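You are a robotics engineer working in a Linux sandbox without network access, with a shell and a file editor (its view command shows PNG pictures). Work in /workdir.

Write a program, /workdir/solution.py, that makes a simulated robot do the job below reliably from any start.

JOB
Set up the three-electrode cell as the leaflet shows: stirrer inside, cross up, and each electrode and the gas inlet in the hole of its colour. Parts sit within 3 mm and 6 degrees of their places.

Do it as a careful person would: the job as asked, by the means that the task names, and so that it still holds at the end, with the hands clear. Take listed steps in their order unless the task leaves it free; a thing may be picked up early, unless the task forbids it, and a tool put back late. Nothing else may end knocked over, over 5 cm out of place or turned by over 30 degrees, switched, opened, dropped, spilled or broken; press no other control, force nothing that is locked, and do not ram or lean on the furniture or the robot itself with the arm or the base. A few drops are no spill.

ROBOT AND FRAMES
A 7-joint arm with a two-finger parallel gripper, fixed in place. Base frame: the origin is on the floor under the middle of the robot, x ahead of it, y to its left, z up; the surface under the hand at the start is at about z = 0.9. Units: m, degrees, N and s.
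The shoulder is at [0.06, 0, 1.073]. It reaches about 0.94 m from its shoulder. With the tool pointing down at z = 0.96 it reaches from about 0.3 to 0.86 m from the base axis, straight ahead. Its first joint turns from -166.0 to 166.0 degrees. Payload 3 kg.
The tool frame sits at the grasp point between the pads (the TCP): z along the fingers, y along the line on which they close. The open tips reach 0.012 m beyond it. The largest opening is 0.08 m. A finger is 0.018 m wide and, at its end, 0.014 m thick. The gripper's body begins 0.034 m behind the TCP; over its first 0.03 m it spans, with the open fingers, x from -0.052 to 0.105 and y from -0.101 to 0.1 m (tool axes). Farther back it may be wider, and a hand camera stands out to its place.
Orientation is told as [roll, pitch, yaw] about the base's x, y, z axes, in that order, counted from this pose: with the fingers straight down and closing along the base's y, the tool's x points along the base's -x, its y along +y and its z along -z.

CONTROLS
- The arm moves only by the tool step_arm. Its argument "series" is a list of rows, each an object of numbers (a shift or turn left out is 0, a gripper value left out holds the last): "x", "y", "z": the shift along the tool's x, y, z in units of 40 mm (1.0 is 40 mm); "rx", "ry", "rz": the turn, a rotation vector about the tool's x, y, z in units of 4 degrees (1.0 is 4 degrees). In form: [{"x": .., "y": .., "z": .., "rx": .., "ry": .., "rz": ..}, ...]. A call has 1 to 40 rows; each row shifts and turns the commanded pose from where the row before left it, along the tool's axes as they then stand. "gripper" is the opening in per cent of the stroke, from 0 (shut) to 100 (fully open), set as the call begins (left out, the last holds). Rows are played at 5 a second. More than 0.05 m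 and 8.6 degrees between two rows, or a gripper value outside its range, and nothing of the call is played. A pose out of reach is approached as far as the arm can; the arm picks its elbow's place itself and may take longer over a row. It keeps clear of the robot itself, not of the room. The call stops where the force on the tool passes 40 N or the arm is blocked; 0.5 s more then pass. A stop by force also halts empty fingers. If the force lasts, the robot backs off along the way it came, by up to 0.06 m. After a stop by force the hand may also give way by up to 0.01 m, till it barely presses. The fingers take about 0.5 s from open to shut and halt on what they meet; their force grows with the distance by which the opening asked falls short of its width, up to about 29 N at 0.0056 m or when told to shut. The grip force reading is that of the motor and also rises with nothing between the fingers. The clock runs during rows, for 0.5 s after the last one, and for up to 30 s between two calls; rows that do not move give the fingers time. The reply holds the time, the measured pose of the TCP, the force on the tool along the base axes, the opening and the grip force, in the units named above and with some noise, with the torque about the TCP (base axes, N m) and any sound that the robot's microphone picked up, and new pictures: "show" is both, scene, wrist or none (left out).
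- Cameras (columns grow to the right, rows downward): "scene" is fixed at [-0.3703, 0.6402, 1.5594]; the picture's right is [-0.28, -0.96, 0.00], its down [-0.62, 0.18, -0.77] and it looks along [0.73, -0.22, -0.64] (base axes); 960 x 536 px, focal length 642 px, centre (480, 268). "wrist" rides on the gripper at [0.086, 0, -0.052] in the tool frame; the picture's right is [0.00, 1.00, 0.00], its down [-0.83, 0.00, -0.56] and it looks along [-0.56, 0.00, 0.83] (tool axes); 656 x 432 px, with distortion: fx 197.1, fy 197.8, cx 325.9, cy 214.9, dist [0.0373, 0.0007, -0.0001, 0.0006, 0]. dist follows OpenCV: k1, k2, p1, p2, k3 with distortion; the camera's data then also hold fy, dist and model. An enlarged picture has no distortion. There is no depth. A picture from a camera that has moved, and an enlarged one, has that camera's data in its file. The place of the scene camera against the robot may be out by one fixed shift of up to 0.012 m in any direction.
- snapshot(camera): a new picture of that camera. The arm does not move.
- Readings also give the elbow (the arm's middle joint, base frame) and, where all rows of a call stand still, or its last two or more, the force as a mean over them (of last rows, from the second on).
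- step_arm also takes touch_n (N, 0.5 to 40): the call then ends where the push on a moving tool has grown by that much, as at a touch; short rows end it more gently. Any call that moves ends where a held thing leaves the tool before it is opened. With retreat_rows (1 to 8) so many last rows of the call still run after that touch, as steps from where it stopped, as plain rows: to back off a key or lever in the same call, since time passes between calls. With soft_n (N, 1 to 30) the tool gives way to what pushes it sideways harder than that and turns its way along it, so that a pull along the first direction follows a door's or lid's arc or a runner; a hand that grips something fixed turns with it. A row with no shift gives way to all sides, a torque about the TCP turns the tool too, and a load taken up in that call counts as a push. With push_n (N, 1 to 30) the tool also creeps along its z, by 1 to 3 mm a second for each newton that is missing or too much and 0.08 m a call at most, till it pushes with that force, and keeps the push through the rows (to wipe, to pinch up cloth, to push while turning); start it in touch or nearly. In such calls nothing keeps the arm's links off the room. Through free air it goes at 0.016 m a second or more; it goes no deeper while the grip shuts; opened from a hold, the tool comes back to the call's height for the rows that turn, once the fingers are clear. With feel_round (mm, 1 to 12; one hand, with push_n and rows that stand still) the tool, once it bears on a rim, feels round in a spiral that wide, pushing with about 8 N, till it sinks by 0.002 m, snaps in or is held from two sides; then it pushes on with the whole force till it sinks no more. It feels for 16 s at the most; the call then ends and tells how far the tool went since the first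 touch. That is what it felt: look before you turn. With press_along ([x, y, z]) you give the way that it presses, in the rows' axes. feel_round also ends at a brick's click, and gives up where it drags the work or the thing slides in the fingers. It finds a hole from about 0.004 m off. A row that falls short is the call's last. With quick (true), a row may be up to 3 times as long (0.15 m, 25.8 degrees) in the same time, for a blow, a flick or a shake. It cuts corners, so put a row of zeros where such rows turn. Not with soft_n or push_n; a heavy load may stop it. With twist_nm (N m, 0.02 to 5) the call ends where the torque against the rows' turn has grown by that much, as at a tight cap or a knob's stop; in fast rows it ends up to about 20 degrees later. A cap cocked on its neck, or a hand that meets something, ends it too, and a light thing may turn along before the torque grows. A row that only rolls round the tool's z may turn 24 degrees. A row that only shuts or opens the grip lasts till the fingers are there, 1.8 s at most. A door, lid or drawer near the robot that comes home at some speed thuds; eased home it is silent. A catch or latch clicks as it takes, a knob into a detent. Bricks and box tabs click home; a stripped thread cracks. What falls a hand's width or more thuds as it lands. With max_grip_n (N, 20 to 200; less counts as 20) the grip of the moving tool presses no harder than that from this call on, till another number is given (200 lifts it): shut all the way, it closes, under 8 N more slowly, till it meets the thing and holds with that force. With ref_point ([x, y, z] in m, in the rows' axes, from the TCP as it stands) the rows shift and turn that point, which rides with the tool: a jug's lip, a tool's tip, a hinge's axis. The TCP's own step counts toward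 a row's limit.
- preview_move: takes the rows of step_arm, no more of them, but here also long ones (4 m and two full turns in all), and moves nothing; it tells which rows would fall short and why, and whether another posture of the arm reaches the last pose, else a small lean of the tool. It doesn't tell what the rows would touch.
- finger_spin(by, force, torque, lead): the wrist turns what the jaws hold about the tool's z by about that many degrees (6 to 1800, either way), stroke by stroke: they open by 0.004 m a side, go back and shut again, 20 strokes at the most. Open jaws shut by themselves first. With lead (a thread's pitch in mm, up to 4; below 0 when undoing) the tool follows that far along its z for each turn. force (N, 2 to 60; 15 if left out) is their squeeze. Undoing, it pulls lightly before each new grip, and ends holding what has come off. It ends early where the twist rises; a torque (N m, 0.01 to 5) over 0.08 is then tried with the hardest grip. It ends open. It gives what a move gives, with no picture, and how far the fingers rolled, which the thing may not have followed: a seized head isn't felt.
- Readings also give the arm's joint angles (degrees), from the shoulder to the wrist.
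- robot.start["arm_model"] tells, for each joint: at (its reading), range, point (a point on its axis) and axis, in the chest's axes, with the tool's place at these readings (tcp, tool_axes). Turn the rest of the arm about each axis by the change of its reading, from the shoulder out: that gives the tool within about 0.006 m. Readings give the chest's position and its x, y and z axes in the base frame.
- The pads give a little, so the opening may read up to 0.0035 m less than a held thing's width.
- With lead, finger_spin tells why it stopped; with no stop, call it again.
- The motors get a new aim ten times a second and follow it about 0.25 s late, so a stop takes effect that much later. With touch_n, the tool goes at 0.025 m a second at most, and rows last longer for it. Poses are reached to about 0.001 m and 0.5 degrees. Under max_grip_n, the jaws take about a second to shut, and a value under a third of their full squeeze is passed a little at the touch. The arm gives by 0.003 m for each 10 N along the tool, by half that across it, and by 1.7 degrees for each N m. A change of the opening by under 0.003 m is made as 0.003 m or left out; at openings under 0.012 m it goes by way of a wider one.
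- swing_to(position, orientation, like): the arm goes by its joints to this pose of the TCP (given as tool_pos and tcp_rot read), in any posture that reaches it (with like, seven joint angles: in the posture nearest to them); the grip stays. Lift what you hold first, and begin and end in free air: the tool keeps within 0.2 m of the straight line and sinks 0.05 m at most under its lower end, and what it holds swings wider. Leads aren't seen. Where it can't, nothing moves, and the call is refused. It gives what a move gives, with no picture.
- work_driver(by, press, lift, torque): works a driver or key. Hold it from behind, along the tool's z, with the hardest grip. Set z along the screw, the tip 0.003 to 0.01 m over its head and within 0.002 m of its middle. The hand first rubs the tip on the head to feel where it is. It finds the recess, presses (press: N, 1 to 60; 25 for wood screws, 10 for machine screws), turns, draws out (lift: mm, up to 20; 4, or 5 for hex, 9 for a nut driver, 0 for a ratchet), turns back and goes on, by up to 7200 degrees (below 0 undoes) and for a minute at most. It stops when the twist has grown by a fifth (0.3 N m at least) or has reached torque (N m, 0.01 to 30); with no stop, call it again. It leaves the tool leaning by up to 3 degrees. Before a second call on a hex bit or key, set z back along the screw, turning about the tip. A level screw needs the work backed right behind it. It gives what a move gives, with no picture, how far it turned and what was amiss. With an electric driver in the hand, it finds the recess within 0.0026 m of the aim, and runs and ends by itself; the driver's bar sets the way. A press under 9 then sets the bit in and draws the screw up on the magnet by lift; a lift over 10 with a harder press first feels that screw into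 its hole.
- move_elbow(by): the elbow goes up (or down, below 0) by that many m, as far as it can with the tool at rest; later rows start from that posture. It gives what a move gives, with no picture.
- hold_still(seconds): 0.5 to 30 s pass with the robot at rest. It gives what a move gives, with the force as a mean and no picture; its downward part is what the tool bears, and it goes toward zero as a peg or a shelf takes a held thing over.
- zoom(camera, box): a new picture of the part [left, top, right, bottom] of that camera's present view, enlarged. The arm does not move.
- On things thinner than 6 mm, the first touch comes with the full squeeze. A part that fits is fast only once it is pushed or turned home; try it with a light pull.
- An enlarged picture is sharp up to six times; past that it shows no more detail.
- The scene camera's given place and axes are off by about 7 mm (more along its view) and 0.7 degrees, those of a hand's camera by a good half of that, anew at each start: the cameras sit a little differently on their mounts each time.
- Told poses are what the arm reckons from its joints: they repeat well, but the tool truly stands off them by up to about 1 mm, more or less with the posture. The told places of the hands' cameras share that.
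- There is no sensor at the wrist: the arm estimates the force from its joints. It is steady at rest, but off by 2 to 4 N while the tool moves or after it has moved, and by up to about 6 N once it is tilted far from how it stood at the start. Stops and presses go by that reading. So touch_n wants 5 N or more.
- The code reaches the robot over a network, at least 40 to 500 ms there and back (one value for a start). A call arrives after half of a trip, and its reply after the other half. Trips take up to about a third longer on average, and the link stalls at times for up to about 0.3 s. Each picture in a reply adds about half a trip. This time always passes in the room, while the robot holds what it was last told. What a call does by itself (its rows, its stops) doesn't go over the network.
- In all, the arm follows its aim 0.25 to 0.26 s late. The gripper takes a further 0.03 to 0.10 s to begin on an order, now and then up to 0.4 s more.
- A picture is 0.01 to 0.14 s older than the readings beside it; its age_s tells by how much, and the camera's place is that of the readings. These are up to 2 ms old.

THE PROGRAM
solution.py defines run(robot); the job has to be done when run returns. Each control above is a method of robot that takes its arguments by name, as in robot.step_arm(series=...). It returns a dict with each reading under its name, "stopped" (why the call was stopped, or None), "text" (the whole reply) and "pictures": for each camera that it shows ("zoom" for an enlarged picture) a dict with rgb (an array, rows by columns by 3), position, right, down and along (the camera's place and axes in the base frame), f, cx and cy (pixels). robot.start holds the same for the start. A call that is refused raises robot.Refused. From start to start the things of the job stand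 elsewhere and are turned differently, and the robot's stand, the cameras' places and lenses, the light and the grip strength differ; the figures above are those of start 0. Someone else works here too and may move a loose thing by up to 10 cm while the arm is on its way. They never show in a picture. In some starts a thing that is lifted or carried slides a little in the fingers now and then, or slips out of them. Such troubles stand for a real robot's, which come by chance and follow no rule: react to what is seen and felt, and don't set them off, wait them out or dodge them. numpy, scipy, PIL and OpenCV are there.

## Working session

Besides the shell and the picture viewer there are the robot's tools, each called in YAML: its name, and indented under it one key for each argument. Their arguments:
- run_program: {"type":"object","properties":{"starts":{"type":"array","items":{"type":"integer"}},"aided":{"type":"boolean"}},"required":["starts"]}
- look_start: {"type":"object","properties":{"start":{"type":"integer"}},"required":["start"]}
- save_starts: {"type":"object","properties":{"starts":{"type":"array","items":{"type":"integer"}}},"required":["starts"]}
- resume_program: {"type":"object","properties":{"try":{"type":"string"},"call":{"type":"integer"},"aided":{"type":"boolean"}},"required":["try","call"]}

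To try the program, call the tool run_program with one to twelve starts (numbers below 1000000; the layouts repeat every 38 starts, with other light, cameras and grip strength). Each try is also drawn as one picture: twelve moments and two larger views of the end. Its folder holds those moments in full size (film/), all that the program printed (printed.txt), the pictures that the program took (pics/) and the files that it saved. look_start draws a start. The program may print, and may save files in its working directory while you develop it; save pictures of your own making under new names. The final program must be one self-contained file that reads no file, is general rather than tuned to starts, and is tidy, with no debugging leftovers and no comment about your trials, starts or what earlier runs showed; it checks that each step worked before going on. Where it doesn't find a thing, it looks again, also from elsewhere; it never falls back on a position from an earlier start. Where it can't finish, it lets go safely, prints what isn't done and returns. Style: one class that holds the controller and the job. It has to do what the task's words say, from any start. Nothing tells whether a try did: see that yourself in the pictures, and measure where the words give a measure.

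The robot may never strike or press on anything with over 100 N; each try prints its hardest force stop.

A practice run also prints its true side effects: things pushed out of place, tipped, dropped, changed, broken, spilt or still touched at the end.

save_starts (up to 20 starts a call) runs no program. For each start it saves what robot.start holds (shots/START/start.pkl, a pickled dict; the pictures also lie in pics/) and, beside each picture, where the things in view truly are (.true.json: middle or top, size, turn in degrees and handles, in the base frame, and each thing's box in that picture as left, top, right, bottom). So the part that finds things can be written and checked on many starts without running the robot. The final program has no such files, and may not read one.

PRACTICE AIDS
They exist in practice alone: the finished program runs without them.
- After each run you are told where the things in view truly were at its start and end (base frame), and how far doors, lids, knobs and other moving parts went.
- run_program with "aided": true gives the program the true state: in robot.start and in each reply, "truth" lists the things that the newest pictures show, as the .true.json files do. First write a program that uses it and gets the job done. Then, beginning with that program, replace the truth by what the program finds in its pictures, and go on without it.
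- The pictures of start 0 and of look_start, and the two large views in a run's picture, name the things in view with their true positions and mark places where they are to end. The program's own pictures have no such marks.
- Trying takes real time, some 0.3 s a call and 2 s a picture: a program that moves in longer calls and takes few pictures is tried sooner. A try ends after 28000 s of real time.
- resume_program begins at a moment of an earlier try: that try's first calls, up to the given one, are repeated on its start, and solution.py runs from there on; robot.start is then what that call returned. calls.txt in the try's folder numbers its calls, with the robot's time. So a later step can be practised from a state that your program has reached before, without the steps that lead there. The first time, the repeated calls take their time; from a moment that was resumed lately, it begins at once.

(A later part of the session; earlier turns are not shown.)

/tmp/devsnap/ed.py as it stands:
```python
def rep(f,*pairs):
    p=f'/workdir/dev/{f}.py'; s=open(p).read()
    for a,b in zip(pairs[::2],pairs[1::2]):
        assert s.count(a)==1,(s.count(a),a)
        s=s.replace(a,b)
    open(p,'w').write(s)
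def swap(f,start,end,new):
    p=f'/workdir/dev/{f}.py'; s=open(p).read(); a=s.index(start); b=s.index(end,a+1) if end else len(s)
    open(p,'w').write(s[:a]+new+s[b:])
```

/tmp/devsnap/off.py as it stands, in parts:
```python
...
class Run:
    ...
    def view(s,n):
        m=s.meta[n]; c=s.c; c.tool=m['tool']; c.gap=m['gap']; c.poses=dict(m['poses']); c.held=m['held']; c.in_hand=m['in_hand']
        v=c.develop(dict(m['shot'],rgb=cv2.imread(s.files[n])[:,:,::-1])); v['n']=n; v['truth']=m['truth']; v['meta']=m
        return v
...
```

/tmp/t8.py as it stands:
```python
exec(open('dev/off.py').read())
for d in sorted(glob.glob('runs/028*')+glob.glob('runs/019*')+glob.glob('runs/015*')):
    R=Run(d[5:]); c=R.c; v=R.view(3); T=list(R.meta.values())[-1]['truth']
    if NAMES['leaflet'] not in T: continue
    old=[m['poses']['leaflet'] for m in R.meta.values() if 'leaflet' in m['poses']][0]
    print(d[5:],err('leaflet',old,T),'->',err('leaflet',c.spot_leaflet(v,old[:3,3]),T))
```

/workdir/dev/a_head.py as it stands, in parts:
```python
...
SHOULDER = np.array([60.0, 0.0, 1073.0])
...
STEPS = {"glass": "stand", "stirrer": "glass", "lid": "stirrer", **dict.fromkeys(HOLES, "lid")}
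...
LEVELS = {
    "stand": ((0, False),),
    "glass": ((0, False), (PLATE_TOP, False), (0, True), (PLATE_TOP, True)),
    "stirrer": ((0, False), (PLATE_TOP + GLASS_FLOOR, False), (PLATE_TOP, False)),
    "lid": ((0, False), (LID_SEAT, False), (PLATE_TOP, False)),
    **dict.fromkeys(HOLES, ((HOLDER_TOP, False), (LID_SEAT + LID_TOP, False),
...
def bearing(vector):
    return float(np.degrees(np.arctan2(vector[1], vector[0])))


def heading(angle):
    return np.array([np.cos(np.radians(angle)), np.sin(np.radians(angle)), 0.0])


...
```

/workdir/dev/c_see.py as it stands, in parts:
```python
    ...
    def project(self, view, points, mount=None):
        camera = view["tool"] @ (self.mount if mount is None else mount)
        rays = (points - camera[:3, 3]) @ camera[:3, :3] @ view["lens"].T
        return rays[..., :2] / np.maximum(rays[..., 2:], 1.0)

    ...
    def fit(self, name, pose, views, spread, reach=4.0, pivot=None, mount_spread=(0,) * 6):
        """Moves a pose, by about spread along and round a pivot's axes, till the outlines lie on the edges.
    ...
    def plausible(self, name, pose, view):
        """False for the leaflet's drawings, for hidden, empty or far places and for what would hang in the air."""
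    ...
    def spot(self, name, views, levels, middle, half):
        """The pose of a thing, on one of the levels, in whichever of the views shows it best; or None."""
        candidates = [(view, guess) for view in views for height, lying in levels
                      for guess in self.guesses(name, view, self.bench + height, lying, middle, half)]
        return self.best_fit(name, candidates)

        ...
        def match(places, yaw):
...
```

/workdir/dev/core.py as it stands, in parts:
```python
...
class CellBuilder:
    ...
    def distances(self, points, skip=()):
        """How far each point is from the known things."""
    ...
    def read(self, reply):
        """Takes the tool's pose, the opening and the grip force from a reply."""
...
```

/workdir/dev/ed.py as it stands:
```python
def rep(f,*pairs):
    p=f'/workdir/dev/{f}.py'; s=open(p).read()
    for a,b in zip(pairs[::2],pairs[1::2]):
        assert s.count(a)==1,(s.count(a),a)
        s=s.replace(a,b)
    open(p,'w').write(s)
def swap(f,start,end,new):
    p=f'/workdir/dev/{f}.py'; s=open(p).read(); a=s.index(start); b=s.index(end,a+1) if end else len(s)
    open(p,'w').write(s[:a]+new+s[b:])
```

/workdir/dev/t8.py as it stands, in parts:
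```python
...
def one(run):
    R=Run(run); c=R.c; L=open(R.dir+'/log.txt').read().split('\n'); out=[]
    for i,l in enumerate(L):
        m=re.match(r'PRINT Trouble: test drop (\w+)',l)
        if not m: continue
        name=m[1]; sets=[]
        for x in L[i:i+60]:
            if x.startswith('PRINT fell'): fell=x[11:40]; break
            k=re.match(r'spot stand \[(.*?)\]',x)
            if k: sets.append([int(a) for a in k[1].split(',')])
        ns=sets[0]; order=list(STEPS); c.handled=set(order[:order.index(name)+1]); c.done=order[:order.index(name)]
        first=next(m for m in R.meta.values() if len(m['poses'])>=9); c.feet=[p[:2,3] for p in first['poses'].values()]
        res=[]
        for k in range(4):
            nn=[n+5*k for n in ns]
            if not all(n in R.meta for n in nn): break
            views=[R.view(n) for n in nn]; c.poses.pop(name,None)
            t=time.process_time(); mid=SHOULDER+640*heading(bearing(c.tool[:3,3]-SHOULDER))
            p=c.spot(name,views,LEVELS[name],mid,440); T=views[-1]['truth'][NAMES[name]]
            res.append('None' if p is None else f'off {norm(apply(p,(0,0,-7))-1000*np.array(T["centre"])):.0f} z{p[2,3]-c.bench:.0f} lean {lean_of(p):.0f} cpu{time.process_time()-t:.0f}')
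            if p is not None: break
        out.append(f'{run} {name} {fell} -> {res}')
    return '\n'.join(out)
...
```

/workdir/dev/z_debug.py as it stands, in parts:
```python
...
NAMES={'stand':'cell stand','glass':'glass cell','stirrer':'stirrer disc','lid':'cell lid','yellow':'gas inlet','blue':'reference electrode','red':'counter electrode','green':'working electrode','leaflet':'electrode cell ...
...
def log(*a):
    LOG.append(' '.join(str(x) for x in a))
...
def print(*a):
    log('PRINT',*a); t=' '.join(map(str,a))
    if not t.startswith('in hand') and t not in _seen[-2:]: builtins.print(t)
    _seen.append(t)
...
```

```bash
cd /workdir && cat dev/e_job.py
```

```text
    # ------------------------------------------------------------------ looking

    def aimed(self, eye, yaw, pitch):
        """The tool's pose that puts the camera at eye."""
        tool = frame(eye, yaw) @ frame(turn=(0, pitch, 0)) @ FINGERS_DOWN
        return tool @ frame(-self.mount[:3, 3])

    def go_to_see(self, point, distance, slant=30.0, apart=0.0):
        """Takes the camera to where it sees a point from about this distance and slant; returns whether it can.

        The new place is at least so far apart from the present one.
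        """
        azimuth, present = bearing(point - SHOULDER), (self.tool @ self.mount)[:3, 3]
        for further, flatter in ((0, 0), (40, 0), (40, 12), (100, 12), (130, 25), (200, 25)):
            for roll in (0, 45, -45, 90, -85, 135, 180):
                yaw, angle = azimuth + roll, np.radians(slant + flatter)
                ray = heading(yaw) * np.sin(angle) - (0, 0, np.cos(angle))
                eye = point - ray * (distance + further)
                tool = self.aimed(eye, yaw, min(0.0, 36 - slant - flatter))
                if (norm(eye - present) >= apart and self.in_reach(tool) and self.room(tool, self.gap) > 15
                        and self.distances(line(eye, point - 45 * ray, 30), ("glass",)).min() > 5):
                    self.travel(tool)
                    return True
        return False

    def overlook(self, azimuth, radius, pitch):
        """Takes the camera high over the bench."""
        eye = (SHOULDER + radius * heading(azimuth)) * (1, 1, 0) + (0, 0, self.bench + 430)
        self.travel(self.aimed(eye, azimuth, pitch))

    def find_stand(self):
        """Finds the leaflet and the stand, starting where the scene camera looks; returns the view of them."""
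        scene = self.robot.start["pictures"]["scene"]
        eye, ray = 1000 * np.array(scene["position"]), np.array(scene["along"])
        azimuth = bearing(eye + ray * (self.bench - eye[2]) / ray[2] - SHOULDER)
        self.poses.pop("stand", None)
        for aside, radius in itertools.islice(self.lookouts, len(LOOKOUTS)):
            self.overlook(azimuth + aside, radius, -10)
            view, middle = self.picture(), SHOULDER + 650 * heading(azimuth + aside)
            if self.find_leaflet(view, middle):
                stand = self.spot("stand", [view], LEVELS["stand"], middle, 400)
                if stand is not None:
                    self.poses["stand"] = stand
                    return view
        raise RuntimeError("the stand and the leaflet were not found")

    def vantages(self, point):
        """Poses of the tool that show a point from all round, each moved as little as reach and room ask."""
        azimuth = bearing(point - SHOULDER)
        changes = itertools.product((0, 30, 60, 90, 130, -30, -60), (0, 30, 60), (0, 12, 24, 36, -12, -24))
        changes = sorted(changes, key=lambda change: np.abs(change).sum())
        for roll, pitch, aside, height in ((-60, 15, 0, 180), (0, 0, 90, 170), (0, 0, -90, 170),
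                                           (0, -20, 0, 140), (90, 0, 0, 140), (180, 12, 0, 150)):
            for back, up, lean in changes:
                pivot = frame(point - back * heading(azimuth), azimuth) @ frame(turn=(0, -lean, 0))
                tool = pivot @ frame(yaw=roll) @ frame(turn=(0, pitch, 0)) @ frame((0, aside, height + up))
                tool = tool @ FINGERS_DOWN
                ray = apply(inv(tool @ self.mount), point)
                if ray[2] > 0.8 * norm(ray) and self.in_reach(tool) and self.room(tool, self.gap) > 15:
                    yield tool
                    break

    def calibrate(self):
        """Works out how the camera really sits on the hand, from views of the stand all round."""
        stand, views = self.poses["stand"], []
        for tool in self.vantages(apply(stand, (0, 0, PLATE_TOP))):
            self.travel(tool)
            views.append(self.picture_of(stand, 85, 0, 40))
        if len(views) < 4:
            raise RuntimeError("there is no room to look at the stand")
        fits, ring, plate = [], np.eye(4), frame((0, SOLIDS["stand"][0][3], 0))
        for _ in range(2):
            for quarter, pivot in [(0, ring), *itertools.product((90, 180, 270), (ring, plate))]:
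                pose, _, mount = self.fit("stand", stand @ pivot @ frame(yaw=quarter) @ inv(pivot), views,
                                          (8, 8, 0.5, 0, 0, 3), 12, mount_spread=(4, 4, 5, 0.4, 0.4, 0.4))
                fits.append(([self.share(view, "stand", pose, mount, 1.0) for view in views], pose, mount))
            shares, stand, mount = max(fits, key=lambda fit: sum(fit[0]))
        if min(shares) < 0.5 or np.mean(shares) < 0.78:
            raise RuntimeError("the views of the stand do not agree")
        self.poses["stand"], self.mount, self.bench, self.calibrated = stand, mount, stand[2, 3], True

    def survey(self, needed):
        """Brings all poses up to date; looks from more places till the stand and a part are found."""
        azimuth = bearing(self.poses["stand"][:3, 3] - SHOULDER)
        missing = [name for name in ("stand", *STEPS) if name not in self.done and name != self.held]
        self.overview = []
        for aside, radius, pitch in ((0, 480, 3), (24, 500, 3), (-24, 500, 3), (8, 400, 15)):
            self.overlook(azimuth + aside, radius, pitch)
            views = [self.picture(corner, np.add(corner, 0.4))
                     for corner in itertools.product((0.14, 0.46), (0, 0.28))]
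            middle = SHOULDER + 640 * heading(azimuth + aside)
            self.overview += views
            for name in list(missing):
                pose = self.follow(name, views, 12) if name in self.poses else None
                if pose is None:
                    levels = LEVELS[name] if name in self.handled else LEVELS[name][:1]
                    pose = self.spot(name, views, levels, middle, 440)
                if pose is None and name == "stirrer" and name in self.handled:
                    pose = self.spot_speck(views, middle, 440)
                if pose is not None:
                    self.update(name, pose)
                    missing.remove(name)
            self.place_holder()
            self.find_rest(views, middle)
            self.feet += [pose[:2, 3] for name, pose in self.poses.items() if name not in self.handled]
            if "stand" not in missing and needed not in missing:
                return
        self.phantoms = []
        raise RuntimeError(f"the {TITLES['stand' if 'stand' in missing else needed]} was not found")

    def update(self, name, pose):
        """Takes a new pose for a thing; what sits on the stand goes along with it."""
        if name == "stand":
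            for part in self.done:
                self.poses[part] = pose @ inv(self.poses[name]) @ self.poses[part]
        self.poses[name] = pose

    def place_holder(self):
        """The holder stands under the row of electrodes that are still in it."""
        slots = {"blue": -60, "green": -20, "yellow": 20, "red": 60}
        known = [(slot, self.poses[name][:3, 3]) for name, slot in slots.items() if name in self.poses
                 and name not in self.handled]
        if len(known) > 1 or known and "holder" in self.poses:
            (first, start), (_, end) = known[0], known[-1]
            yaw = bearing(end - start if len(known) > 1 else self.poses["holder"][:3, 0])
            self.poses["holder"] = frame((*start[:2], self.bench), yaw) @ frame((-first, 0, 0))

    def close_view(self, name, pose, margin):
        wide, _, radius, _, _, high = SOLIDS[name][0]
        return self.picture_of(pose, 1.3 * wide + radius + margin, -18 * (name == self.held), high)

    def recheck(self, name, spread, margin=6.0):
        """Measures anew a thing that is in view from here."""
        view = self.close_view(name, self.poses[name], margin)
        fits = [self.fit(name, self.poses[name], [view], spread, reach) for reach in (3, 8)]
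        pose, share, _ = max(fits, key=lambda fit: fit[1])
        if share < 0.27:
            raise RuntimeError(f"the {TITLES[name]} is not where it was")
        self.update(name, pose)

    # ------------------------------------------------------------------ choosing grips

    def place_of(self, name):
        """Where a part belongs."""
        if name in HOLES:
            return self.poses["lid"] @ frame((*HOLES[name], LID_TOP))
        height = {"glass": 0, "stirrer": GLASS_FLOOR, "lid": LID_SEAT - PLATE_TOP}[name]
        return self.poses["stand"] @ frame((0, 0, PLATE_TOP + height))

    def placings(self, name, in_hand, places):
        """Those of the places that the hand can bring a part to, as (merit, place), the best first.

        A grip that is still to be made has to leave more room than one that has been made.
        """
        options, known = [], self.poses.pop(name, None)
        near = ("lid", "holder") if name in HOLES else ("glass",) * (name == "stirrer")
        for place in places:
            tool = place @ inv(in_hand)
            if self.in_reach(tool) and self.in_reach(shifted(tool, (0, 0, GRIPS[name][4] + 22))):
                room = self.room(tool, GRIPS[name][3], near)
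                if room > (0.5 if in_hand is self.in_hand else 2.0):
                    options.append((min(room, 15) - abs(self.roll(tool) - 20) / 400, place))
        if known is not None:
            self.poses[name] = known
        return sorted(options, key=lambda option: -option[0])

    def seatings(self, name, in_hand):
        """The placings that bring a part to where it belongs; the stirrer is let go above its place."""
        if 180 - lean_of(in_hand) > SLANTS[name][1]:
            return []
        place = shifted(self.place_of(name), (0, 0, STIRRER_FALL * (name == "stirrer")))
        yaws = range(0, 360, {"stirrer": 90, "lid": 360}.get(name, 5))
        return self.placings(name, in_hand, [place @ frame(yaw=yaw) for yaw in yaws])

    def floor_under(self, name, pose):
        if name == "stirrer":
            return middle_of(name, pose)[2] - half_height(name, pose)
        return max(apply(pose, self.thing_points(name))[:, 2].min(), self.bench)

    def grips(self, name, pose, slant):
        """The grips at a slant to the part's axis that there is room for, as (merit, grip, opening).

        A grip is the tool's pose in the part's frame.
        """
        tips, width, opening, _, entry = GRIPS[name]
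        lying, leaning, tumbled = is_lying(pose), is_leaning(name, pose), is_tumbled(name, pose)
        yaws = (0, 180) if lying else range(0, 360, 10)
        if name == "stirrer":
            tips, opening, yaws = (1.5, 40, yaws) if slant else (tips, opening, range(45, 360, 90))
        if name == "lid":
            yaws = [yaw for yaw in range(0, 360, 5) if 44 < yaw % 180 < 136]
        if leaning:
            yaws = [yaw for yaw in range(0, 360, 5) if abs(pose[2, :3] @ heading(yaw + 90)) < 0.06]
        floor = self.floor_under(name, pose) if lying or tumbled else self.bench + LID_REST_TOP * leaning
        height = 4.5 if tumbled else tips + 9 * abs(heading(slant)).sum()
        asides = (0, 3, -3) if name in HOLES else (0,)
        for pitch, yaw, aside in itertools.product({slant, -slant}, yaws, asides):
            pads = frame((0, 0, height), yaw) @ frame(turn=(0, pitch, 0))
            tool = pose @ pads @ frame((aside, 0, 3)) @ FINGERS_DOWN
            lowest = apply(tool, [(-9, 0, 12), (9, 0, 12)])[:, 2].min()
            tool = shifted(tool, (0, 0, max(floor + 1.5 - lowest, 0)))
            way = [tool @ frame((0, 0, -back)) for back in (0, 25, HOVER)]
            lifted = shifted(tool, (0, 0, entry + 25 if name in HOLES and not lying else 15))
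            if tool[2, 2] < -0.5 and all(self.in_reach(stop) for stop in (*way, lifted)):
                near = (name, "holder") if name in HOLES and not lying else (name,)
                room = min(self.room(stop, opening, near) for stop in way)
                sweep = np.concatenate([self.hand_points(opening), self.hand_points(width)])
                if room > 2.5 and self.off_rest(apply(tool, sweep)) > 2:
                    yield min(room, 20) - abs(self.roll(tool) - 10) / 60 - abs(aside) / 3, inv(pose) @ tool, opening

    def choose_grip(self, name, pose):
        """The best grip and its opening, and whether the part can go to its place in it; or None.

        A part that lies under something offers no grip, as lifting it would hook that thing.
        """
        if is_lying(pose) and self.distances(apply(pose, self.thing_points(name)) + (0, 0, 30), (name,)).min() == 0:
            return None
        fallback, slants = None, [slant for slant in (0, 10, 20, 30, 38, 45, 52) if slant <= SLANTS[name][0]]
        if is_tumbled(name, pose):
            slants = round(lean_of(pose)) + np.arange(-45, 30, 5)
        elif is_lying(pose):
            slants = (45, 40, 50, 35, 55, 70, 90, 110)
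        for slant in slants:
            options, seatings = [], {}
            for merit, grip, opening in self.grips(name, pose, slant):
                kind = round(grip[2, 0], 1), round(inv(grip)[0, 3]), round(bearing(grip[:3, 1])) * (name == "lid")
                if kind not in seatings:
                    seatings[kind] = self.seatings(name, inv(grip))[:1]
                options.append((bool(seatings[kind]), merit + sum(m for m, _ in seatings[kind]), grip, opening))
            if options:
                direct, _, grip, opening = max(options, key=lambda option: option[:2])
                if direct or name == "stirrer":
                    return grip, opening, direct
                fallback = fallback or (grip, opening, False)
        return fallback

    def choose_touch(self, name, pose, spot, place, gap):
        """How best to set one finger tip down at a spot and take a part along to a place, as a grip; or None."""
        in_glass = name == "stirrer" and self.is_home(name)
        near = (name, "glass", "stand") if in_glass else (name,)
        ends = [shifted(pose, share * (place - pose)[:3, 3]) for share in (0, 0.25, 0.5, 0.75)] + [place]
        nears = [near if self.distances(spot[None], set(self.poses) - {name})[0] < 2 else ()] + [near] * 6
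        best, best_room = None, 0.6
        for slant in (0,) if in_glass else (0, 15, 30, 45, 50, 55):
            for pitch, yaw, side, lead in itertools.product({slant, -slant}, range(0, 360, 4), (1, -1), (-4, 0, 4)):
                tip = np.array([-9 * np.sign(pitch), side * (gap / 2 + 7 + lead), 12])
                grip = inv(pose) @ frame(spot, yaw) @ frame(turn=(0, pitch, 0)) @ FINGERS_DOWN @ frame(-tip)
                way = [end @ grip for end in ends] + [end @ grip @ frame((0, 0, -HOVER)) for end in (pose, place)]
                rooms = (self.room(tool, gap, skip) if self.in_reach(tool) else 0 for tool, skip in zip(way, nears))
                rooms = list(itertools.takewhile(lambda room: room > 1, rooms))
                if len(rooms) == len(way):
< truncated lines 252-428 >
..."""
        goal = pose @ touch
        touched = self.feel(goal, [-48 * goal[:3, 2], (0, 0, 6), (0, 0, -2)], (4, 4, 1))
        if (self.tool - goal)[2, 3] < 4:
            pressing = shifted(self.tool, (0, 0, -1.3 * touched))
            self.glide([pressing, place @ inv(pose) @ pressing], 1.5, touch_n=15.0)
        self.glide([shifted(self.tool, (0, 0, 5)), self.tool @ frame((0, 0, -60))], 8)

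    def pinch(self, width, opening):
        """Centres the stirrer and holds it softly, so that it will fall straight.

        Its cross is so low that the fingers may close over it, or on the disc below it. The
        opening then tells which way to shift them.
        """
        for tries_left in range(4, -1, -1):
            for gap in (width - 1.4, width + 5, width - 1.4):
                self.set_gap(gap)
            if self.squeeze < 12:
                self.set_gap(width - 4.4)
            if abs(self.gap - width) < 0.9 or not tries_left:
                return
            rise = np.sign(self.gap - width)
            self.set_gap(opening)
            self.feel(self.tool, [(0, 0, rise)], [4])

    def pick(self, name, grip, opening):
        """Grips a part and lifts it: the stirrer only just over the lid's rest, as a fall may turn it over."""
        self.set_gap(opening)
        pose = self.poses[name]
        goal = pose @ grip
        self.glide([goal @ frame((0, 0, 15 - HOVER))], 10)
        self.feel(goal, np.outer((-30, -10, 0), goal[:3, 2]), (5, 5, 4))
        if norm((goal - self.tool)[:3, 3]) > 2.5:
            raise RuntimeError(f"the fingers met something before they were round the {TITLES[name]}")
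        width = 21.4 if name == "stirrer" and lean_of(grip) < 175 else GRIPS[name][1]
        if name == "stirrer":
            self.pinch(width, opening)
            pose = shifted(pose, (0, 0, (self.tool - goal)[2, 3]))
        else:
            self.set_gap(0)
        if abs(self.gap - width) > (0.9 if name == "stirrer" else 2.0):
            raise RuntimeError(f"the fingers did not close on the {TITLES[name]} as they should")
        self.held, self.held_width, self.picked_from = name, self.gap, self.poses.pop(name)
        self.in_hand = inv(self.tool) @ pose
        self.in_hand[1, 3], self.sight_error = 0.0, np.eye(4)
        if not self.holds_fallen_electrode():
            self.sight_error = self.see_in_hand() @ inv(self.in_hand)
            self.sight_error[1, 3] = 0.0
        if name in HOLES and not is_lying(pose):
            self.slots.setdefault(name, frame(pose[:3, 3]))
            self.glide([shifted(self.tool, (0, 0, GRIPS[name][4] + 25))], 8)
        else:
            self.withdraw(13 if name == "stirrer" else 30)

    def holds_fallen_electrode(self):
        """Whether an electrode was picked up lying; the camera then sees its shaft too, but its swing only roughly."""
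        return self.held in HOLES and is_lying(self.picked_from)

    def see_in_hand(self):
        """The held part's pose in the tool's frame as the camera sees it; it may have sunk and swung."""
        name, pose = self.held, self.tool @ self.sight_error @ self.in_hand
        if name == "stirrer":
            return self.in_hand
        pads = apply(inv(pose) @ self.tool, (0, 0, 3))
        pivot = frame(apply(pose, (0, 0, pads[2])), bearing(self.tool[:3, 1]) - 90)
        shape, spread = name, (2, 0.3, 3, 0.4, 3, 3 * (name == "lid"))
        if name in HOLES:
            shape, spread = ("lying " if self.holds_fallen_electrode() else "held ") + name, (0, 0.4, 3, 0, 5, 0)
        view = self.close_view(name, pose, 10)
        best, best_share = None, 0.25
        for swung, sunk in itertools.product((0, -15, 15), (0, 4, 8, 12, 16)):
            if best_share < 1:
                guess = pivot @ frame(turn=(0, swung, 0)) @ frame((0, 0, -sunk)) @ inv(pivot) @ pose
                seen, share, _ = self.fit(shape, guess, [view], spread, 3, pivot)
                if share > best_share:
                    best, best_share = seen, share + 0.1
        if best is None:
            raise RuntimeError(f"the {TITLES[name]} is not to be seen in the fingers")
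        return inv(self.tool) @ best

    def measure_in_hand(self):
        """Takes account of how the part has moved in the fingers; returns whether it has moved much."""
        seen = inv(self.sight_error) @ self.see_in_hand()
        slid = middle_of(self.held, seen) - middle_of(self.held, self.in_hand)
        least = 1.5 if self.held == "lid" else 8.5 if self.holds_fallen_electrode() else 3.0
        swung = norm(turn_of(seen @ inv(self.in_hand))) > least
        self.in_hand = seen if swung else shifted(self.in_hand, slid if norm(slid[::2]) > 1 else (0, slid[1], 0))
        return swung or norm(slid) > 4

    def lower(self, place, entry, beyond):
        """Lowers the held part to a place and a little beyond, slowly at its entry; returns whether it touched."""
        goal = place @ inv(self.in_hand)
        self.glide([shifted(goal, (0, 0, entry + 16))], 10)
        lead = apply(self.in_hand, LEADS.get(self.held, (0, 0, 0)))
        return (self.feel(goal, np.outer((entry + 8, entry + 2, entry - 8), (0, 0, 1)), (4, 4, 1.5), lead)
                or self.has_tipped() or self.feel(goal, [(0, 0, -beyond)], [3], lead))

    def has_tipped(self):
        """Whether a held lid has swung in the fingers, as it does when its tab catches on the rod."""
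        return self.held == "lid" and lean_of(self.tool @ inv(self.sight_error) @ self.see_in_hand()) > 3

    def miss(self, place):
        return (self.tool @ self.in_hand - place)[:3, 3]

    def bears_on_rim(self, place):
        """Whether the held glass or lid stands level on the rim of its seat."""
        miss = self.miss(place)
        return self.held in ("glass", "lid") and 2 < miss[2] < 16 and norm(miss[:2]) < 4 and not self.has_tipped()

    def insert(self, place):
        """Lowers the held part into its seat, feeling round if it bears on a rim; returns whether it is in."""
        name, entry = self.held, GRIPS[self.held][4]
        self.lower(place, entry, 0 if name == "stirrer" else 2.5)
        for _ in range(2):
            if not self.bears_on_rim(place):
                break
            self.play([{"z": 0.0}] * 3, push_n=9.0, feel_round=2.5, press_along=(-self.tool[2, :3]).tolist())
            self.feel(shifted(self.tool, (0, 0, -self.miss(place)[2])), [(0, 0, -2.5)], [3])
        if self.miss(place)[2] > 2.5 or norm(self.miss(place)[:2]) > 4:
            self.glide([shifted(self.tool, (0, 0, entry + 22 - self.miss(place)[2]))], 8)
            return False
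        return True

    def is_in_glass(self):
        """Whether both finger tips are inside the seated glass; they have to leave it shut, clear of its wall."""
        tips = apply(self.tool, [(0, self.gap / 2, 12), (0, -self.gap / 2, 12)])
        return "glass" in self.done and self.distances(tips, set(self.poses) - {"glass"}).max() == 0

    def let_go(self):
        """Opens the fingers and draws them back from the part."""
        name, self.held = self.held, None
        self.poses[name] = self.tool @ self.in_hand
        self.set_gap(self.gap + GRIPS[name][3] - GRIPS[name][1])
        if self.is_in_glass():
            self.set_gap(0)
        self.glide([self.tool @ frame((0, 0, -60))], 12)

    def bring(self, find_seatings, base=None):
        """Takes the held part into a seat on a base and lets it go there; returns the seat, or None.

        An electrode's tip that misses its hole is tried to either side across the pads, where its
        place is least sure.
        """
        name = self.held
        nudges = [0, 0, 1.5, -1.5, 3, -3, 4.5, -4.5] if name in HOLES else [0] * 4
        for _ in range(11):
            seatings = find_seatings()
            if not seatings or not nudges:
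                break
            place = seatings[0][1]
            self.travel(shifted(place, (0, 0, HOVERS.get(name, 68))) @ inv(self.in_hand))
            if base and (self.tool @ self.mount)[2, 2] < -0.55:
                on_base = inv(self.poses[base]) @ place
                self.recheck(base, (1.5, 1.5, 0.3, 0.2, 0.2, 1) if base == "lid" else (1.5, 1.5, 0, 0, 0, 1))
                place = self.poses[base] @ on_base
            across = heading(bearing(self.tool[:3, 1]) + 90)
            if not self.measure_in_hand() and self.insert(shifted(place, nudges.pop(0) * across)):
                self.let_go()
                return place
        return None

    def put_down(self):
        """Sets the held part down where it can be gripped anew."""
        name = self.held
        if name in self.slots:
            turns = [self.slots[name] @ frame(yaw=yaw) for yaw in range(0, 360, 10)]
            if self.bring(lambda: self.placings(name, self.in_hand, turns)) is not None:
                return
        for place in itertools.islice(self.resting_places(), 3):
            self.travel(shifted(place, (0, 0, 30)) @ inv(self.in_hand))
            if not self.measure_in_hand() and self.lower(place, 4, 7):
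                return self.let_go()
        self.set_down_anyhow()

    def look_at_place(self, name):
        """The pose of a part that is at or near its place, as seen from close by."""
        self.poses[name] = place = self.place_of(name)
        top = apply(place, (0, 0, SOLIDS[name][0][5]))
        if not self.go_to_see(top, 170, {"glass": 12, "stirrer": 6}.get(name, 30)):
            raise RuntimeError(f"there is no room to look at the {TITLES[name]}")
        view = self.close_view(name, place, 18)
        if name == "stirrer":
            pose = self.follow(name, [view], 17)
        else:
            shape = "seated glass" if name == "glass" else name
            pose, share, _ = self.fit(shape, place, [view], (2, 2, 0, 0, 0, 2 * (name == "lid")), 3)
            pose = pose if share > 0.55 and norm((pose - place)[:3, 3]) < 3 else None
        if pose is None:
            del self.poses[name]
            raise RuntimeError(f"the {TITLES[name]} does not sit in its place")
        return pose

    def confirm(self, name):
        """Makes sure that a part sits in its place."""
        pose, place = self.look_at_place(name), self.place_of(name)
        if name == "lid":
            self.poses[name] = pose
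        for tries_left in (3, 2, 1, 0) if name == "stirrer" else ():
            pose = pose @ frame(yaw=90 * round(turn_of(inv(pose) @ place)[2] / 90))
            slack = 1.0 if tries_left else 1.5
            if norm((pose - place)[:2, 3]) < 2 * slack and abs(turn_of(inv(pose) @ place)[2]) < 4 * slack:
                break
            if not tries_left:
                raise RuntimeError("the stirrer is not in the middle of the glass")
            touch = self.choose_touch(name, pose, apply(pose, (0, 0, 13)), place, 56)
            if touch is None:
                raise RuntimeError("there is no room to centre the stirrer")
            self.set_gap(56)
            self.travel(pose @ touch @ frame((0, 0, -60)))
            self.draw(pose, touch, place)
            pose = self.look_at_place(name)
        self.done.append(name)

    def is_home(self, name):
        """Whether a part has been found in its seat, as after a fall."""
        off = (self.poses[name] - self.place_of(name))[:3, 3]
        return name in self.handled and norm(off[:2]) < (20 if name == "stirrer" else 5) and abs(off[2]) < 3

    def install(self, name):
        """Brings a part to its place, or to where it can be gripped better."""
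        self.survey(name)
        if not self.held and not self.is_home(name):
            grip, opening, place = self.measure(name)
            self.handled.add(name)
            if place is not None:
                return self.draw(self.poses[name], grip, place)
            self.pick(name, grip, opening)
        base = "lid" if name in HOLES else "stand"
        if self.held and self.bring(lambda: self.seatings(name, self.in_hand), base) is None:
            return self.put_down()
        self.confirm(name)

    def back_off(self):
        """Takes the hand up and away from whatever it is close to."""
        if self.tool[2, 3] < self.bench + 200:
            if not self.held:
                self.set_gap(0 if self.is_in_glass() else min(max(self.gap + 8, 24), 80))
            self.glide([self.tool @ frame((0, 0, -HOVER))], 12)

    def persist(self, step, finished, tries=TRIES):
        """Repeats a step, whatever goes wrong in it, till it is finished or the tries are used up."""
        for _ in range(tries):
            if finished():
                break
            try:
                self.back_off()
                step()
            except (RuntimeError, LookupError, ValueError, self.robot.Refused) as trouble:
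                print(f"Trouble: {trouble}.")

    def get_bearings(self):
        """Swings the arm up and clear of the robot's back, finds the stand and the leaflet, calibrates the camera."""
        self.glide([shifted(self.tool, (0, 0, max(1255 - self.tool[2, 3], 0)))], 40)
        self.glide([frame(SHOULDER, -bearing(self.tool[:3, 3] - SHOULDER) / 3) @ shifted(self.tool, -SHOULDER)], 40)
        view = self.find_stand()
        self.calibrate()
        self.find_leaflet(view, self.poses["leaflet"][:3, 3])

    def set_down_anyhow(self):
        """Lowers the held part as it hangs onto a bare spot and lets it go."""
        name, spot = self.held, self.free_spots()[0]
        pose = self.tool @ self.in_hand
        foot = np.array([*pose[:2, 3], apply(pose, self.thing_points(name))[:, 2].min()])
        self.travel(shifted(self.tool, spot - foot + (0, 0, 30)))
        self.feel(self.tool, [(0, 0, -45)], [3])
        self.let_go()

    def do_steps(self, names):
        """Installs each part whose base is in place, and ends each step with an empty hand."""
        for name in names:
            if STEPS[name] in ("stand", *self.done):
                self.persist(lambda: self.install(name), lambda: name in self.done)
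                self.persist(self.put_down, lambda: not self.held, 1)
                self.persist(self.set_down_anyhow, lambda: not self.held, 2)

    def run(self):
        """Does the whole job, looks at the electrodes once more and takes the hand clear."""
        self.persist(self.get_bearings, lambda: self.calibrated, 8)
        if self.calibrated:
            self.do_steps(STEPS)
            for name in [name for name in HOLES if name in self.done]:
                self.done.remove(name)
                self.persist(lambda: self.confirm(name), lambda: name in self.done, 1)
                self.do_steps([name])
            azimuth = bearing(self.poses["stand"][:3, 3] - SHOULDER)
            self.persist(lambda: self.overlook(azimuth, 480, 3), lambda: self.tool[2, 3] > self.bench + 330, 3)
        left = [TITLES[name] for name in STEPS if name not in self.done]
        print(f"Not in place: {', '.join(left)}." if left else "The cell is set up.")


def run(robot):
    CellBuilder(robot).run()
```

```bash
cd /workdir && cat dev/off.py && cat > dev/t10.py <<'EOF'
from off import *
import re
run='083_start1071'
R=Run(run); c=R.c; L=open(R.dir+'/log.txt').read().split('\n')
for i,l in enumerate(L):
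    m=re.match(r'PRINT Trouble: test drop (red)',l)
    if not m: continue
    name=m[1]; sets=[]
    for x in L[i:i+60]:
        if x.startswith('PRINT fell'): fell=x; break
        k=re.match(r'spot stand \[(.*?)\]',x)
        if k: sets.append([int(a) for a in k[1].split(',')])
    print(fell)
    ns=sets[0]; order=list(STEPS); c.handled=set(order[:order.index(name)+1]); c.done=order[:order.index(name)]
    first=next(m for m in R.meta.values() if len(m['poses'])>=9); c.feet=[p[:2,3] for p in first['poses'].values()]
    for k in range(3):
        nn=[n+5*k for n in ns]
        if not all(n in R.meta for n in nn): break
        views=[R.view(n) for n in nn]; c.poses.pop(name,None)
        mid=SHOULDER+640*heading(bearing(c.tool[:3,3]-SHOULDER))
        p=c.spot(name,views,LEVELS[name],mid,440); T=views[-1]['truth'][NAMES[name]]
        print(k,nn,None if p is None else p[:3,3].round(),T['centre'], c.bench)
        print({n:q[:3,3].round().tolist() for n,q in c.poses.items()})
        if p is not None:
            for v in views:
                print(c.fit(name,p,[v],(6,6,0,0,0,0),3)[1], c.plausible(name,p,v), c.project(v,p[None,:3,3]))
EOF
cd dev && python3 t10.py
```

```text
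import sys,types,time,os; sys.path.insert(0,'/workdir/dev')
import numpy as np, cv2, pickle, glob, json
os.system('cd /workdir/dev; cat a_head.py b_init.py d_move.py c_see.py e_job.py > core.py')
exec(compile(open('/workdir/dev/core.py').read(),'/workdir/dev/core.py','exec'))
_d=open('/workdir/dev/z_debug.py').read(); exec(_d[:_d.index('LOG=[]')])
from mont import mont
_rb=types.SimpleNamespace(start=pickle.load(open('/workdir/shots/0/start.pkl','rb')))
class Run:
    def __init__(s,run):
        s.dir=f'/workdir/runs/{run}'; s.meta,s.fits=pickle.load(open(s.dir+'/views.pkl','rb')); s.meta={m['n']:m for m in s.meta}
        s.c=CellBuilder(_rb); last=list(s.meta.values())[-1]; s.c.mount=last['mount']; s.c.white=last['white']; s.c.bench=last['bench']; s.cache={}
        s.files=dict(zip(s.meta,sorted(glob.glob(s.dir+'/pics/*_zoom.png'),key=lambda f:int(f.split('/')[-1].split('_')[0]))[-len(s.meta):]))
        s.told=list(s.meta.values())[0]['mount']
    def view(s,n):
        m=s.meta[n]; c=s.c; c.tool=m['tool']; c.gap=m['gap']; c.poses=dict(m['poses']); c.held=m['held']; c.in_hand=m['in_hand']
        v=c.develop(dict(m['shot'],rgb=cv2.imread(s.files[n])[:,:,::-1])); v['n']=n; v['truth']=m['truth']; v['meta']=m
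        return v
def overlay(c,v,name,pose,zoom=1,text=''):
    im=np.clip(v['rgb']*190,0,255).astype(np.uint8)[:,:,::-1].copy()
    im=cv2.resize(im,None,fx=zoom,fy=zoom,interpolation=cv2.INTER_CUBIC)
    if pose is not None:
        m,w=c.edges(v,name,pose,c.mount,1.6); uv=c.project(v,apply(pose,m[:,:3]))
        for u,a in zip(uv,m):
            ok=abs(a[7])<max(0.8,w/5) and a[8]
            cv2.circle(im,tuple((((u+.5)*zoom-.5)*16).astype(int).tolist()),20,(0,255,0) if ok else (255,0,255),-1,cv2.LINE_AA,4)
    cv2.putText(im,f"{v.get('n','')} {text}",(4,20),0,0.7,(0,0,255),2)
    return im
PRINT fell [33. -6. 99.] 0 seen (array([46., 10., 53.]), 0)
0 [208, 209, 210, 211] [ 587.  524. 1002.] [0.623, 0.239, 0.999] 900.4330640767542
{'leaflet': [539.0, 540.0, 900.0], 'stand': [407.0, 521.0, 900.0], 'stirrer': [239.0, 519.0, 900.0], 'green': [600.0, 288.0, 960.0], 'holder': [610.0, 271.0, 900.0], 'glass': [407.0, 521.0, 930.0], 'lid': [408.0, 520.0, 984.0], 'yellow': [416.0, 506.0, 1003.0], 'blue': [422.0, 529.0, 1003.0]}
0.0 True [[397.9065895  584.93891231]]
0.5178571428571429 True [[396.91068327 282.5483011 ]]
0.0 True [[-122.32306803  586.87519691]]
0.0 True [[-111.85356068  282.63921323]]
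1 [213, 214, 215, 216] None [0.623, 0.239, 0.999] 900.4330640767542
{'leaflet': [539.0, 540.0, 900.0], 'stand': [408.0, 521.0, 900.0], 'stirrer': [239.0, 519.0, 900.0], 'green': [601.0, 288.0, 960.0], 'holder': [611.0, 271.0, 900.0], 'glass': [408.0, 521.0, 930.0], 'lid': [408.0, 520.0, 984.0], 'yellow': [417.0, 506.0, 1003.0], 'blue': [423.0, 529.0, 1003.0]}
2 [218, 219, 220, 221] [ 625.  239. 1002.] [0.623, 0.239, 0.999] 900.4330640767542
{'leaflet': [539.0, 540.0, 900.0], 'stand': [408.0, 521.0, 900.0], 'stirrer': [239.0, 519.0, 900.0], 'green': [601.0, 288.0, 960.0], 'holder': [611.0, 271.0, 900.0], 'glass': [408.0, 521.0, 930.0], 'lid': [408.0, 520.0, 984.0], 'yellow': [417.0, 506.0, 1003.0], 'blue': [423.0, 529.0, 1003.0]}
1.0 True [[432.5915406  409.82742788]]
1.0 True [[430.93471171 110.77357061]]
0.0 True [[-87.4627701  410.87845124]]
0.0 True [[-77.83627634 110.89853125]]
```

```bash
cd /workdir/dev && python3 - <<'EOF'
from ed import rep
rep('c_see','''            if (min(*self.distances(ends, (name,)), ends[1, 2] - self.bench) > 6''','''            if (min(*self.distances(ends, (name, "leaflet")), ends[1, 2] - self.bench) > 6''')
EOF
grep -n 'leaflet")), ends' c_see.py; time python3 t8.py
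```

```text
339:            if (min(*self.distances(ends, (name, "leaflet")), ends[1, 2] - self.bench) > 6
082_start1060 yellow [-18. -70.   5.] 90 seen (arr -> ['off 1 z6 lean 90 cpu2']
082_start1060 blue [-79. -74.   5.] 90 seen (arr -> ['off 1 z6 lean 90 cpu3']
082_start1060 red [-103.  -52.    5.] 90 seen ( -> ['off 1 z6 lean 90 cpu2']
082_start1060 green [-20.   0.  52.] 0 seen (arra -> ['off 1 z60 lean 0 cpu2']
082_start1061 yellow [-140.   69.    5.] 90 seen ( -> ['off 2 z6 lean 90 cpu2']
082_start1061 blue [-126.   28.    5.] 90 seen ( -> ['off 1 z6 lean 90 cpu2']
082_start1061 red [33.  9. 98.] 0 seen None -> ['None', 'None', 'off 4 z102 lean 0 cpu2']
082_start1061 green [ -7. -32.  10.] 101 seen (ar -> ['off 38 z6 lean 90 cpu2']
082_start1062 yellow [  92. -135.    6.] 90 seen ( -> ['off 2 z6 lean 90 cpu3']
082_start1062 blue [-238. -335. -894.] 90 seen ( -> ['None']
082_start1062 red [61. -1. 53.] 0 seen (array([ -> ['off 2 z60 lean 0 cpu2']
082_start1062 green [-19.  -2.  53.] 0 seen (arra -> ['off 1 z60 lean 0 cpu2']
082_start1063 yellow [ -1. -59.   7.] 93 seen (arr -> ['off 4 z6 lean 90 cpu2']
082_start1063 blue [-61.  -2.  52.] 0 seen (arra -> ['off 2 z60 lean 0 cpu2']
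082_start1063 red [ -6. -75.   5.] 90 seen (arr -> ['off 1 z6 lean 90 cpu2']
082_start1063 green [-96.  34.   5.] 90 seen (arr -> ['off 36 z6 lean 90 cpu2']
082_start1064 yellow [-142.   24.    6.] 90 seen ( -> ['off 2 z6 lean 90 cpu2']
082_start1064 blue [ 10. 161.   6.] 90 seen (arr -> ['off 37 z6 lean 90 cpu2']
082_start1064 red [-78. -71.   6.] 90 seen (arr -> ['off 1 z6 lean 90 cpu2']
082_start1064 green [-44. -11.  99.] 0 seen (arra -> ['off 5 z102 lean 0 cpu2']
082_start1065 yellow [-55. -91.   7.] 90 seen (arr -> ['off 1 z6 lean 90 cpu2']
082_start1065 blue [-60.  -1.  54.] 0 seen (arra -> ['off 1 z60 lean 0 cpu2']
082_start1065 red [ -8. 109.   7.] 90 seen (arr -> ['off 2 z6 lean 90 cpu2']
082_start1065 green [-106.   26.    7.] 90 seen ( -> ['off 2 z6 lean 90 cpu2']
082_start1066 yellow [21. -2. 53.] 0 seen (array([ -> ['off 2 z60 lean 0 cpu2']
082_start1066 blue [-114.    4.    5.] 90 seen ( -> ['None', 'off 39 z6 lean 90 cpu2']
082_start1066 red [  58. -145.    5.] 90 seen ( -> ['off 37 z6 lean 90 cpu2']
082_start1066 green [ -78. -137.    5.] 90 seen ( -> ['off 2 z6 lean 90 cpu2']
082_start1067 yellow [ 38. -91.   6.] 90 seen (arr -> ['off 2 z6 lean 90 cpu2']
082_start1067 blue [-113.    6.    6.] 90 seen ( -> ['off 4 z6 lean 90 cpu2']
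082_start1067 red [187.  -5.   6.] 90 seen (arr -> ['off 1 z6 lean 90 cpu2']
082_start1067 green [-108.  -15.   50.] 120 seen  -> ['off 15 z36 lean 90 cpu2']
083_start1068 yellow [ -97. -118.    5.] 90 seen ( -> ['off 37 z6 lean 90 cpu2']
083_start1068 blue [-125.  -22.    5.] 90 seen ( -> ['off 1 z6 lean 90 cpu2']
083_start1068 red [-22. -74.   5.] 90 seen (arr -> ['off 2 z6 lean 90 cpu2']
083_start1068 green [-163.  -32.    5.] 90 seen ( -> ['off 1 z6 lean 90 cpu2']
083_start1069 yellow [ 15. -49.   8.] 95 seen (arr -> ['off 4 z6 lean 90 cpu2']
083_start1069 blue [-68. -66.  39.] 0 seen (arra -> ['off 1 z46 lean 0 cpu2']
083_start1069 red [ 45. -85.   6.] 90 seen (arr -> ['off 1 z6 lean 90 cpu2']
083_start1069 green [ 30. -81.   6.] 90 seen (arr -> ['off 2 z6 lean 90 cpu2']
083_start1070 yellow [-39.  84.   5.] 90 seen (arr -> ['off 1 z6 lean 90 cpu2']
083_start1070 blue [-61.   0.  52.] 0 seen (arra -> ['off 1 z60 lean 0 cpu2']
083_start1070 red [ 20. -47.   5.] 90 seen (arr -> ['off 39 z6 lean 90 cpu2']
083_start1070 green [-20.  -0.  52.] 0 seen (arra -> ['off 1 z60 lean 0 cpu2']
083_start1071 yellow [21. -0. 54.] 0 seen (array([ -> ['off 1 z60 lean 0 cpu2']
083_start1071 blue [-58.  -0.  53.] 0 seen (arra -> ['off 2 z60 lean 0 cpu3']
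083_start1071 red [33. -6. 99.] 0 seen (array([ -> ['None', 'None', 'off 4 z102 lean 0 cpu2']
083_start1071 green [ 129. -130.    6.] 90 seen ( -> ['None', 'None', 'off 1 z6 lean 90 cpu2']
083_start1072 yellow [-25.  12.  65.] 90 seen (arr -> ['off 2 z66 lean 90 cpu2']
083_start1072 blue [-61.  -1.  52.] 0 seen (arra -> ['off 1 z60 lean 0 cpu2']
083_start1072 red [-11.  64.   7.] 94 seen (arr -> ['off 2 z6 lean 90 cpu2']
083_start1072 green [-83.  52.   5.] 90 seen (arr -> ['off 2 z6 lean 90 cpu2']
083_start1073 yellow [-101.   33.    6.] 90 seen ( -> ['off 1 z6 lean 90 cpu2']
083_start1073 blue [-97. -16.   6.] 90 seen (arr -> ['off 1 z6 lean 90 cpu2']
083_start1073 red [207. -24.   6.] 90 seen (arr -> ['off 1 z6 lean 90 cpu2']
083_start1073 green [-145.    3.   36.] 86 seen ( -> ['off 2 z36 lean 90 cpu2']
True
real	1m10.362s
user	2m1.513s
sys	0m15.235s
```

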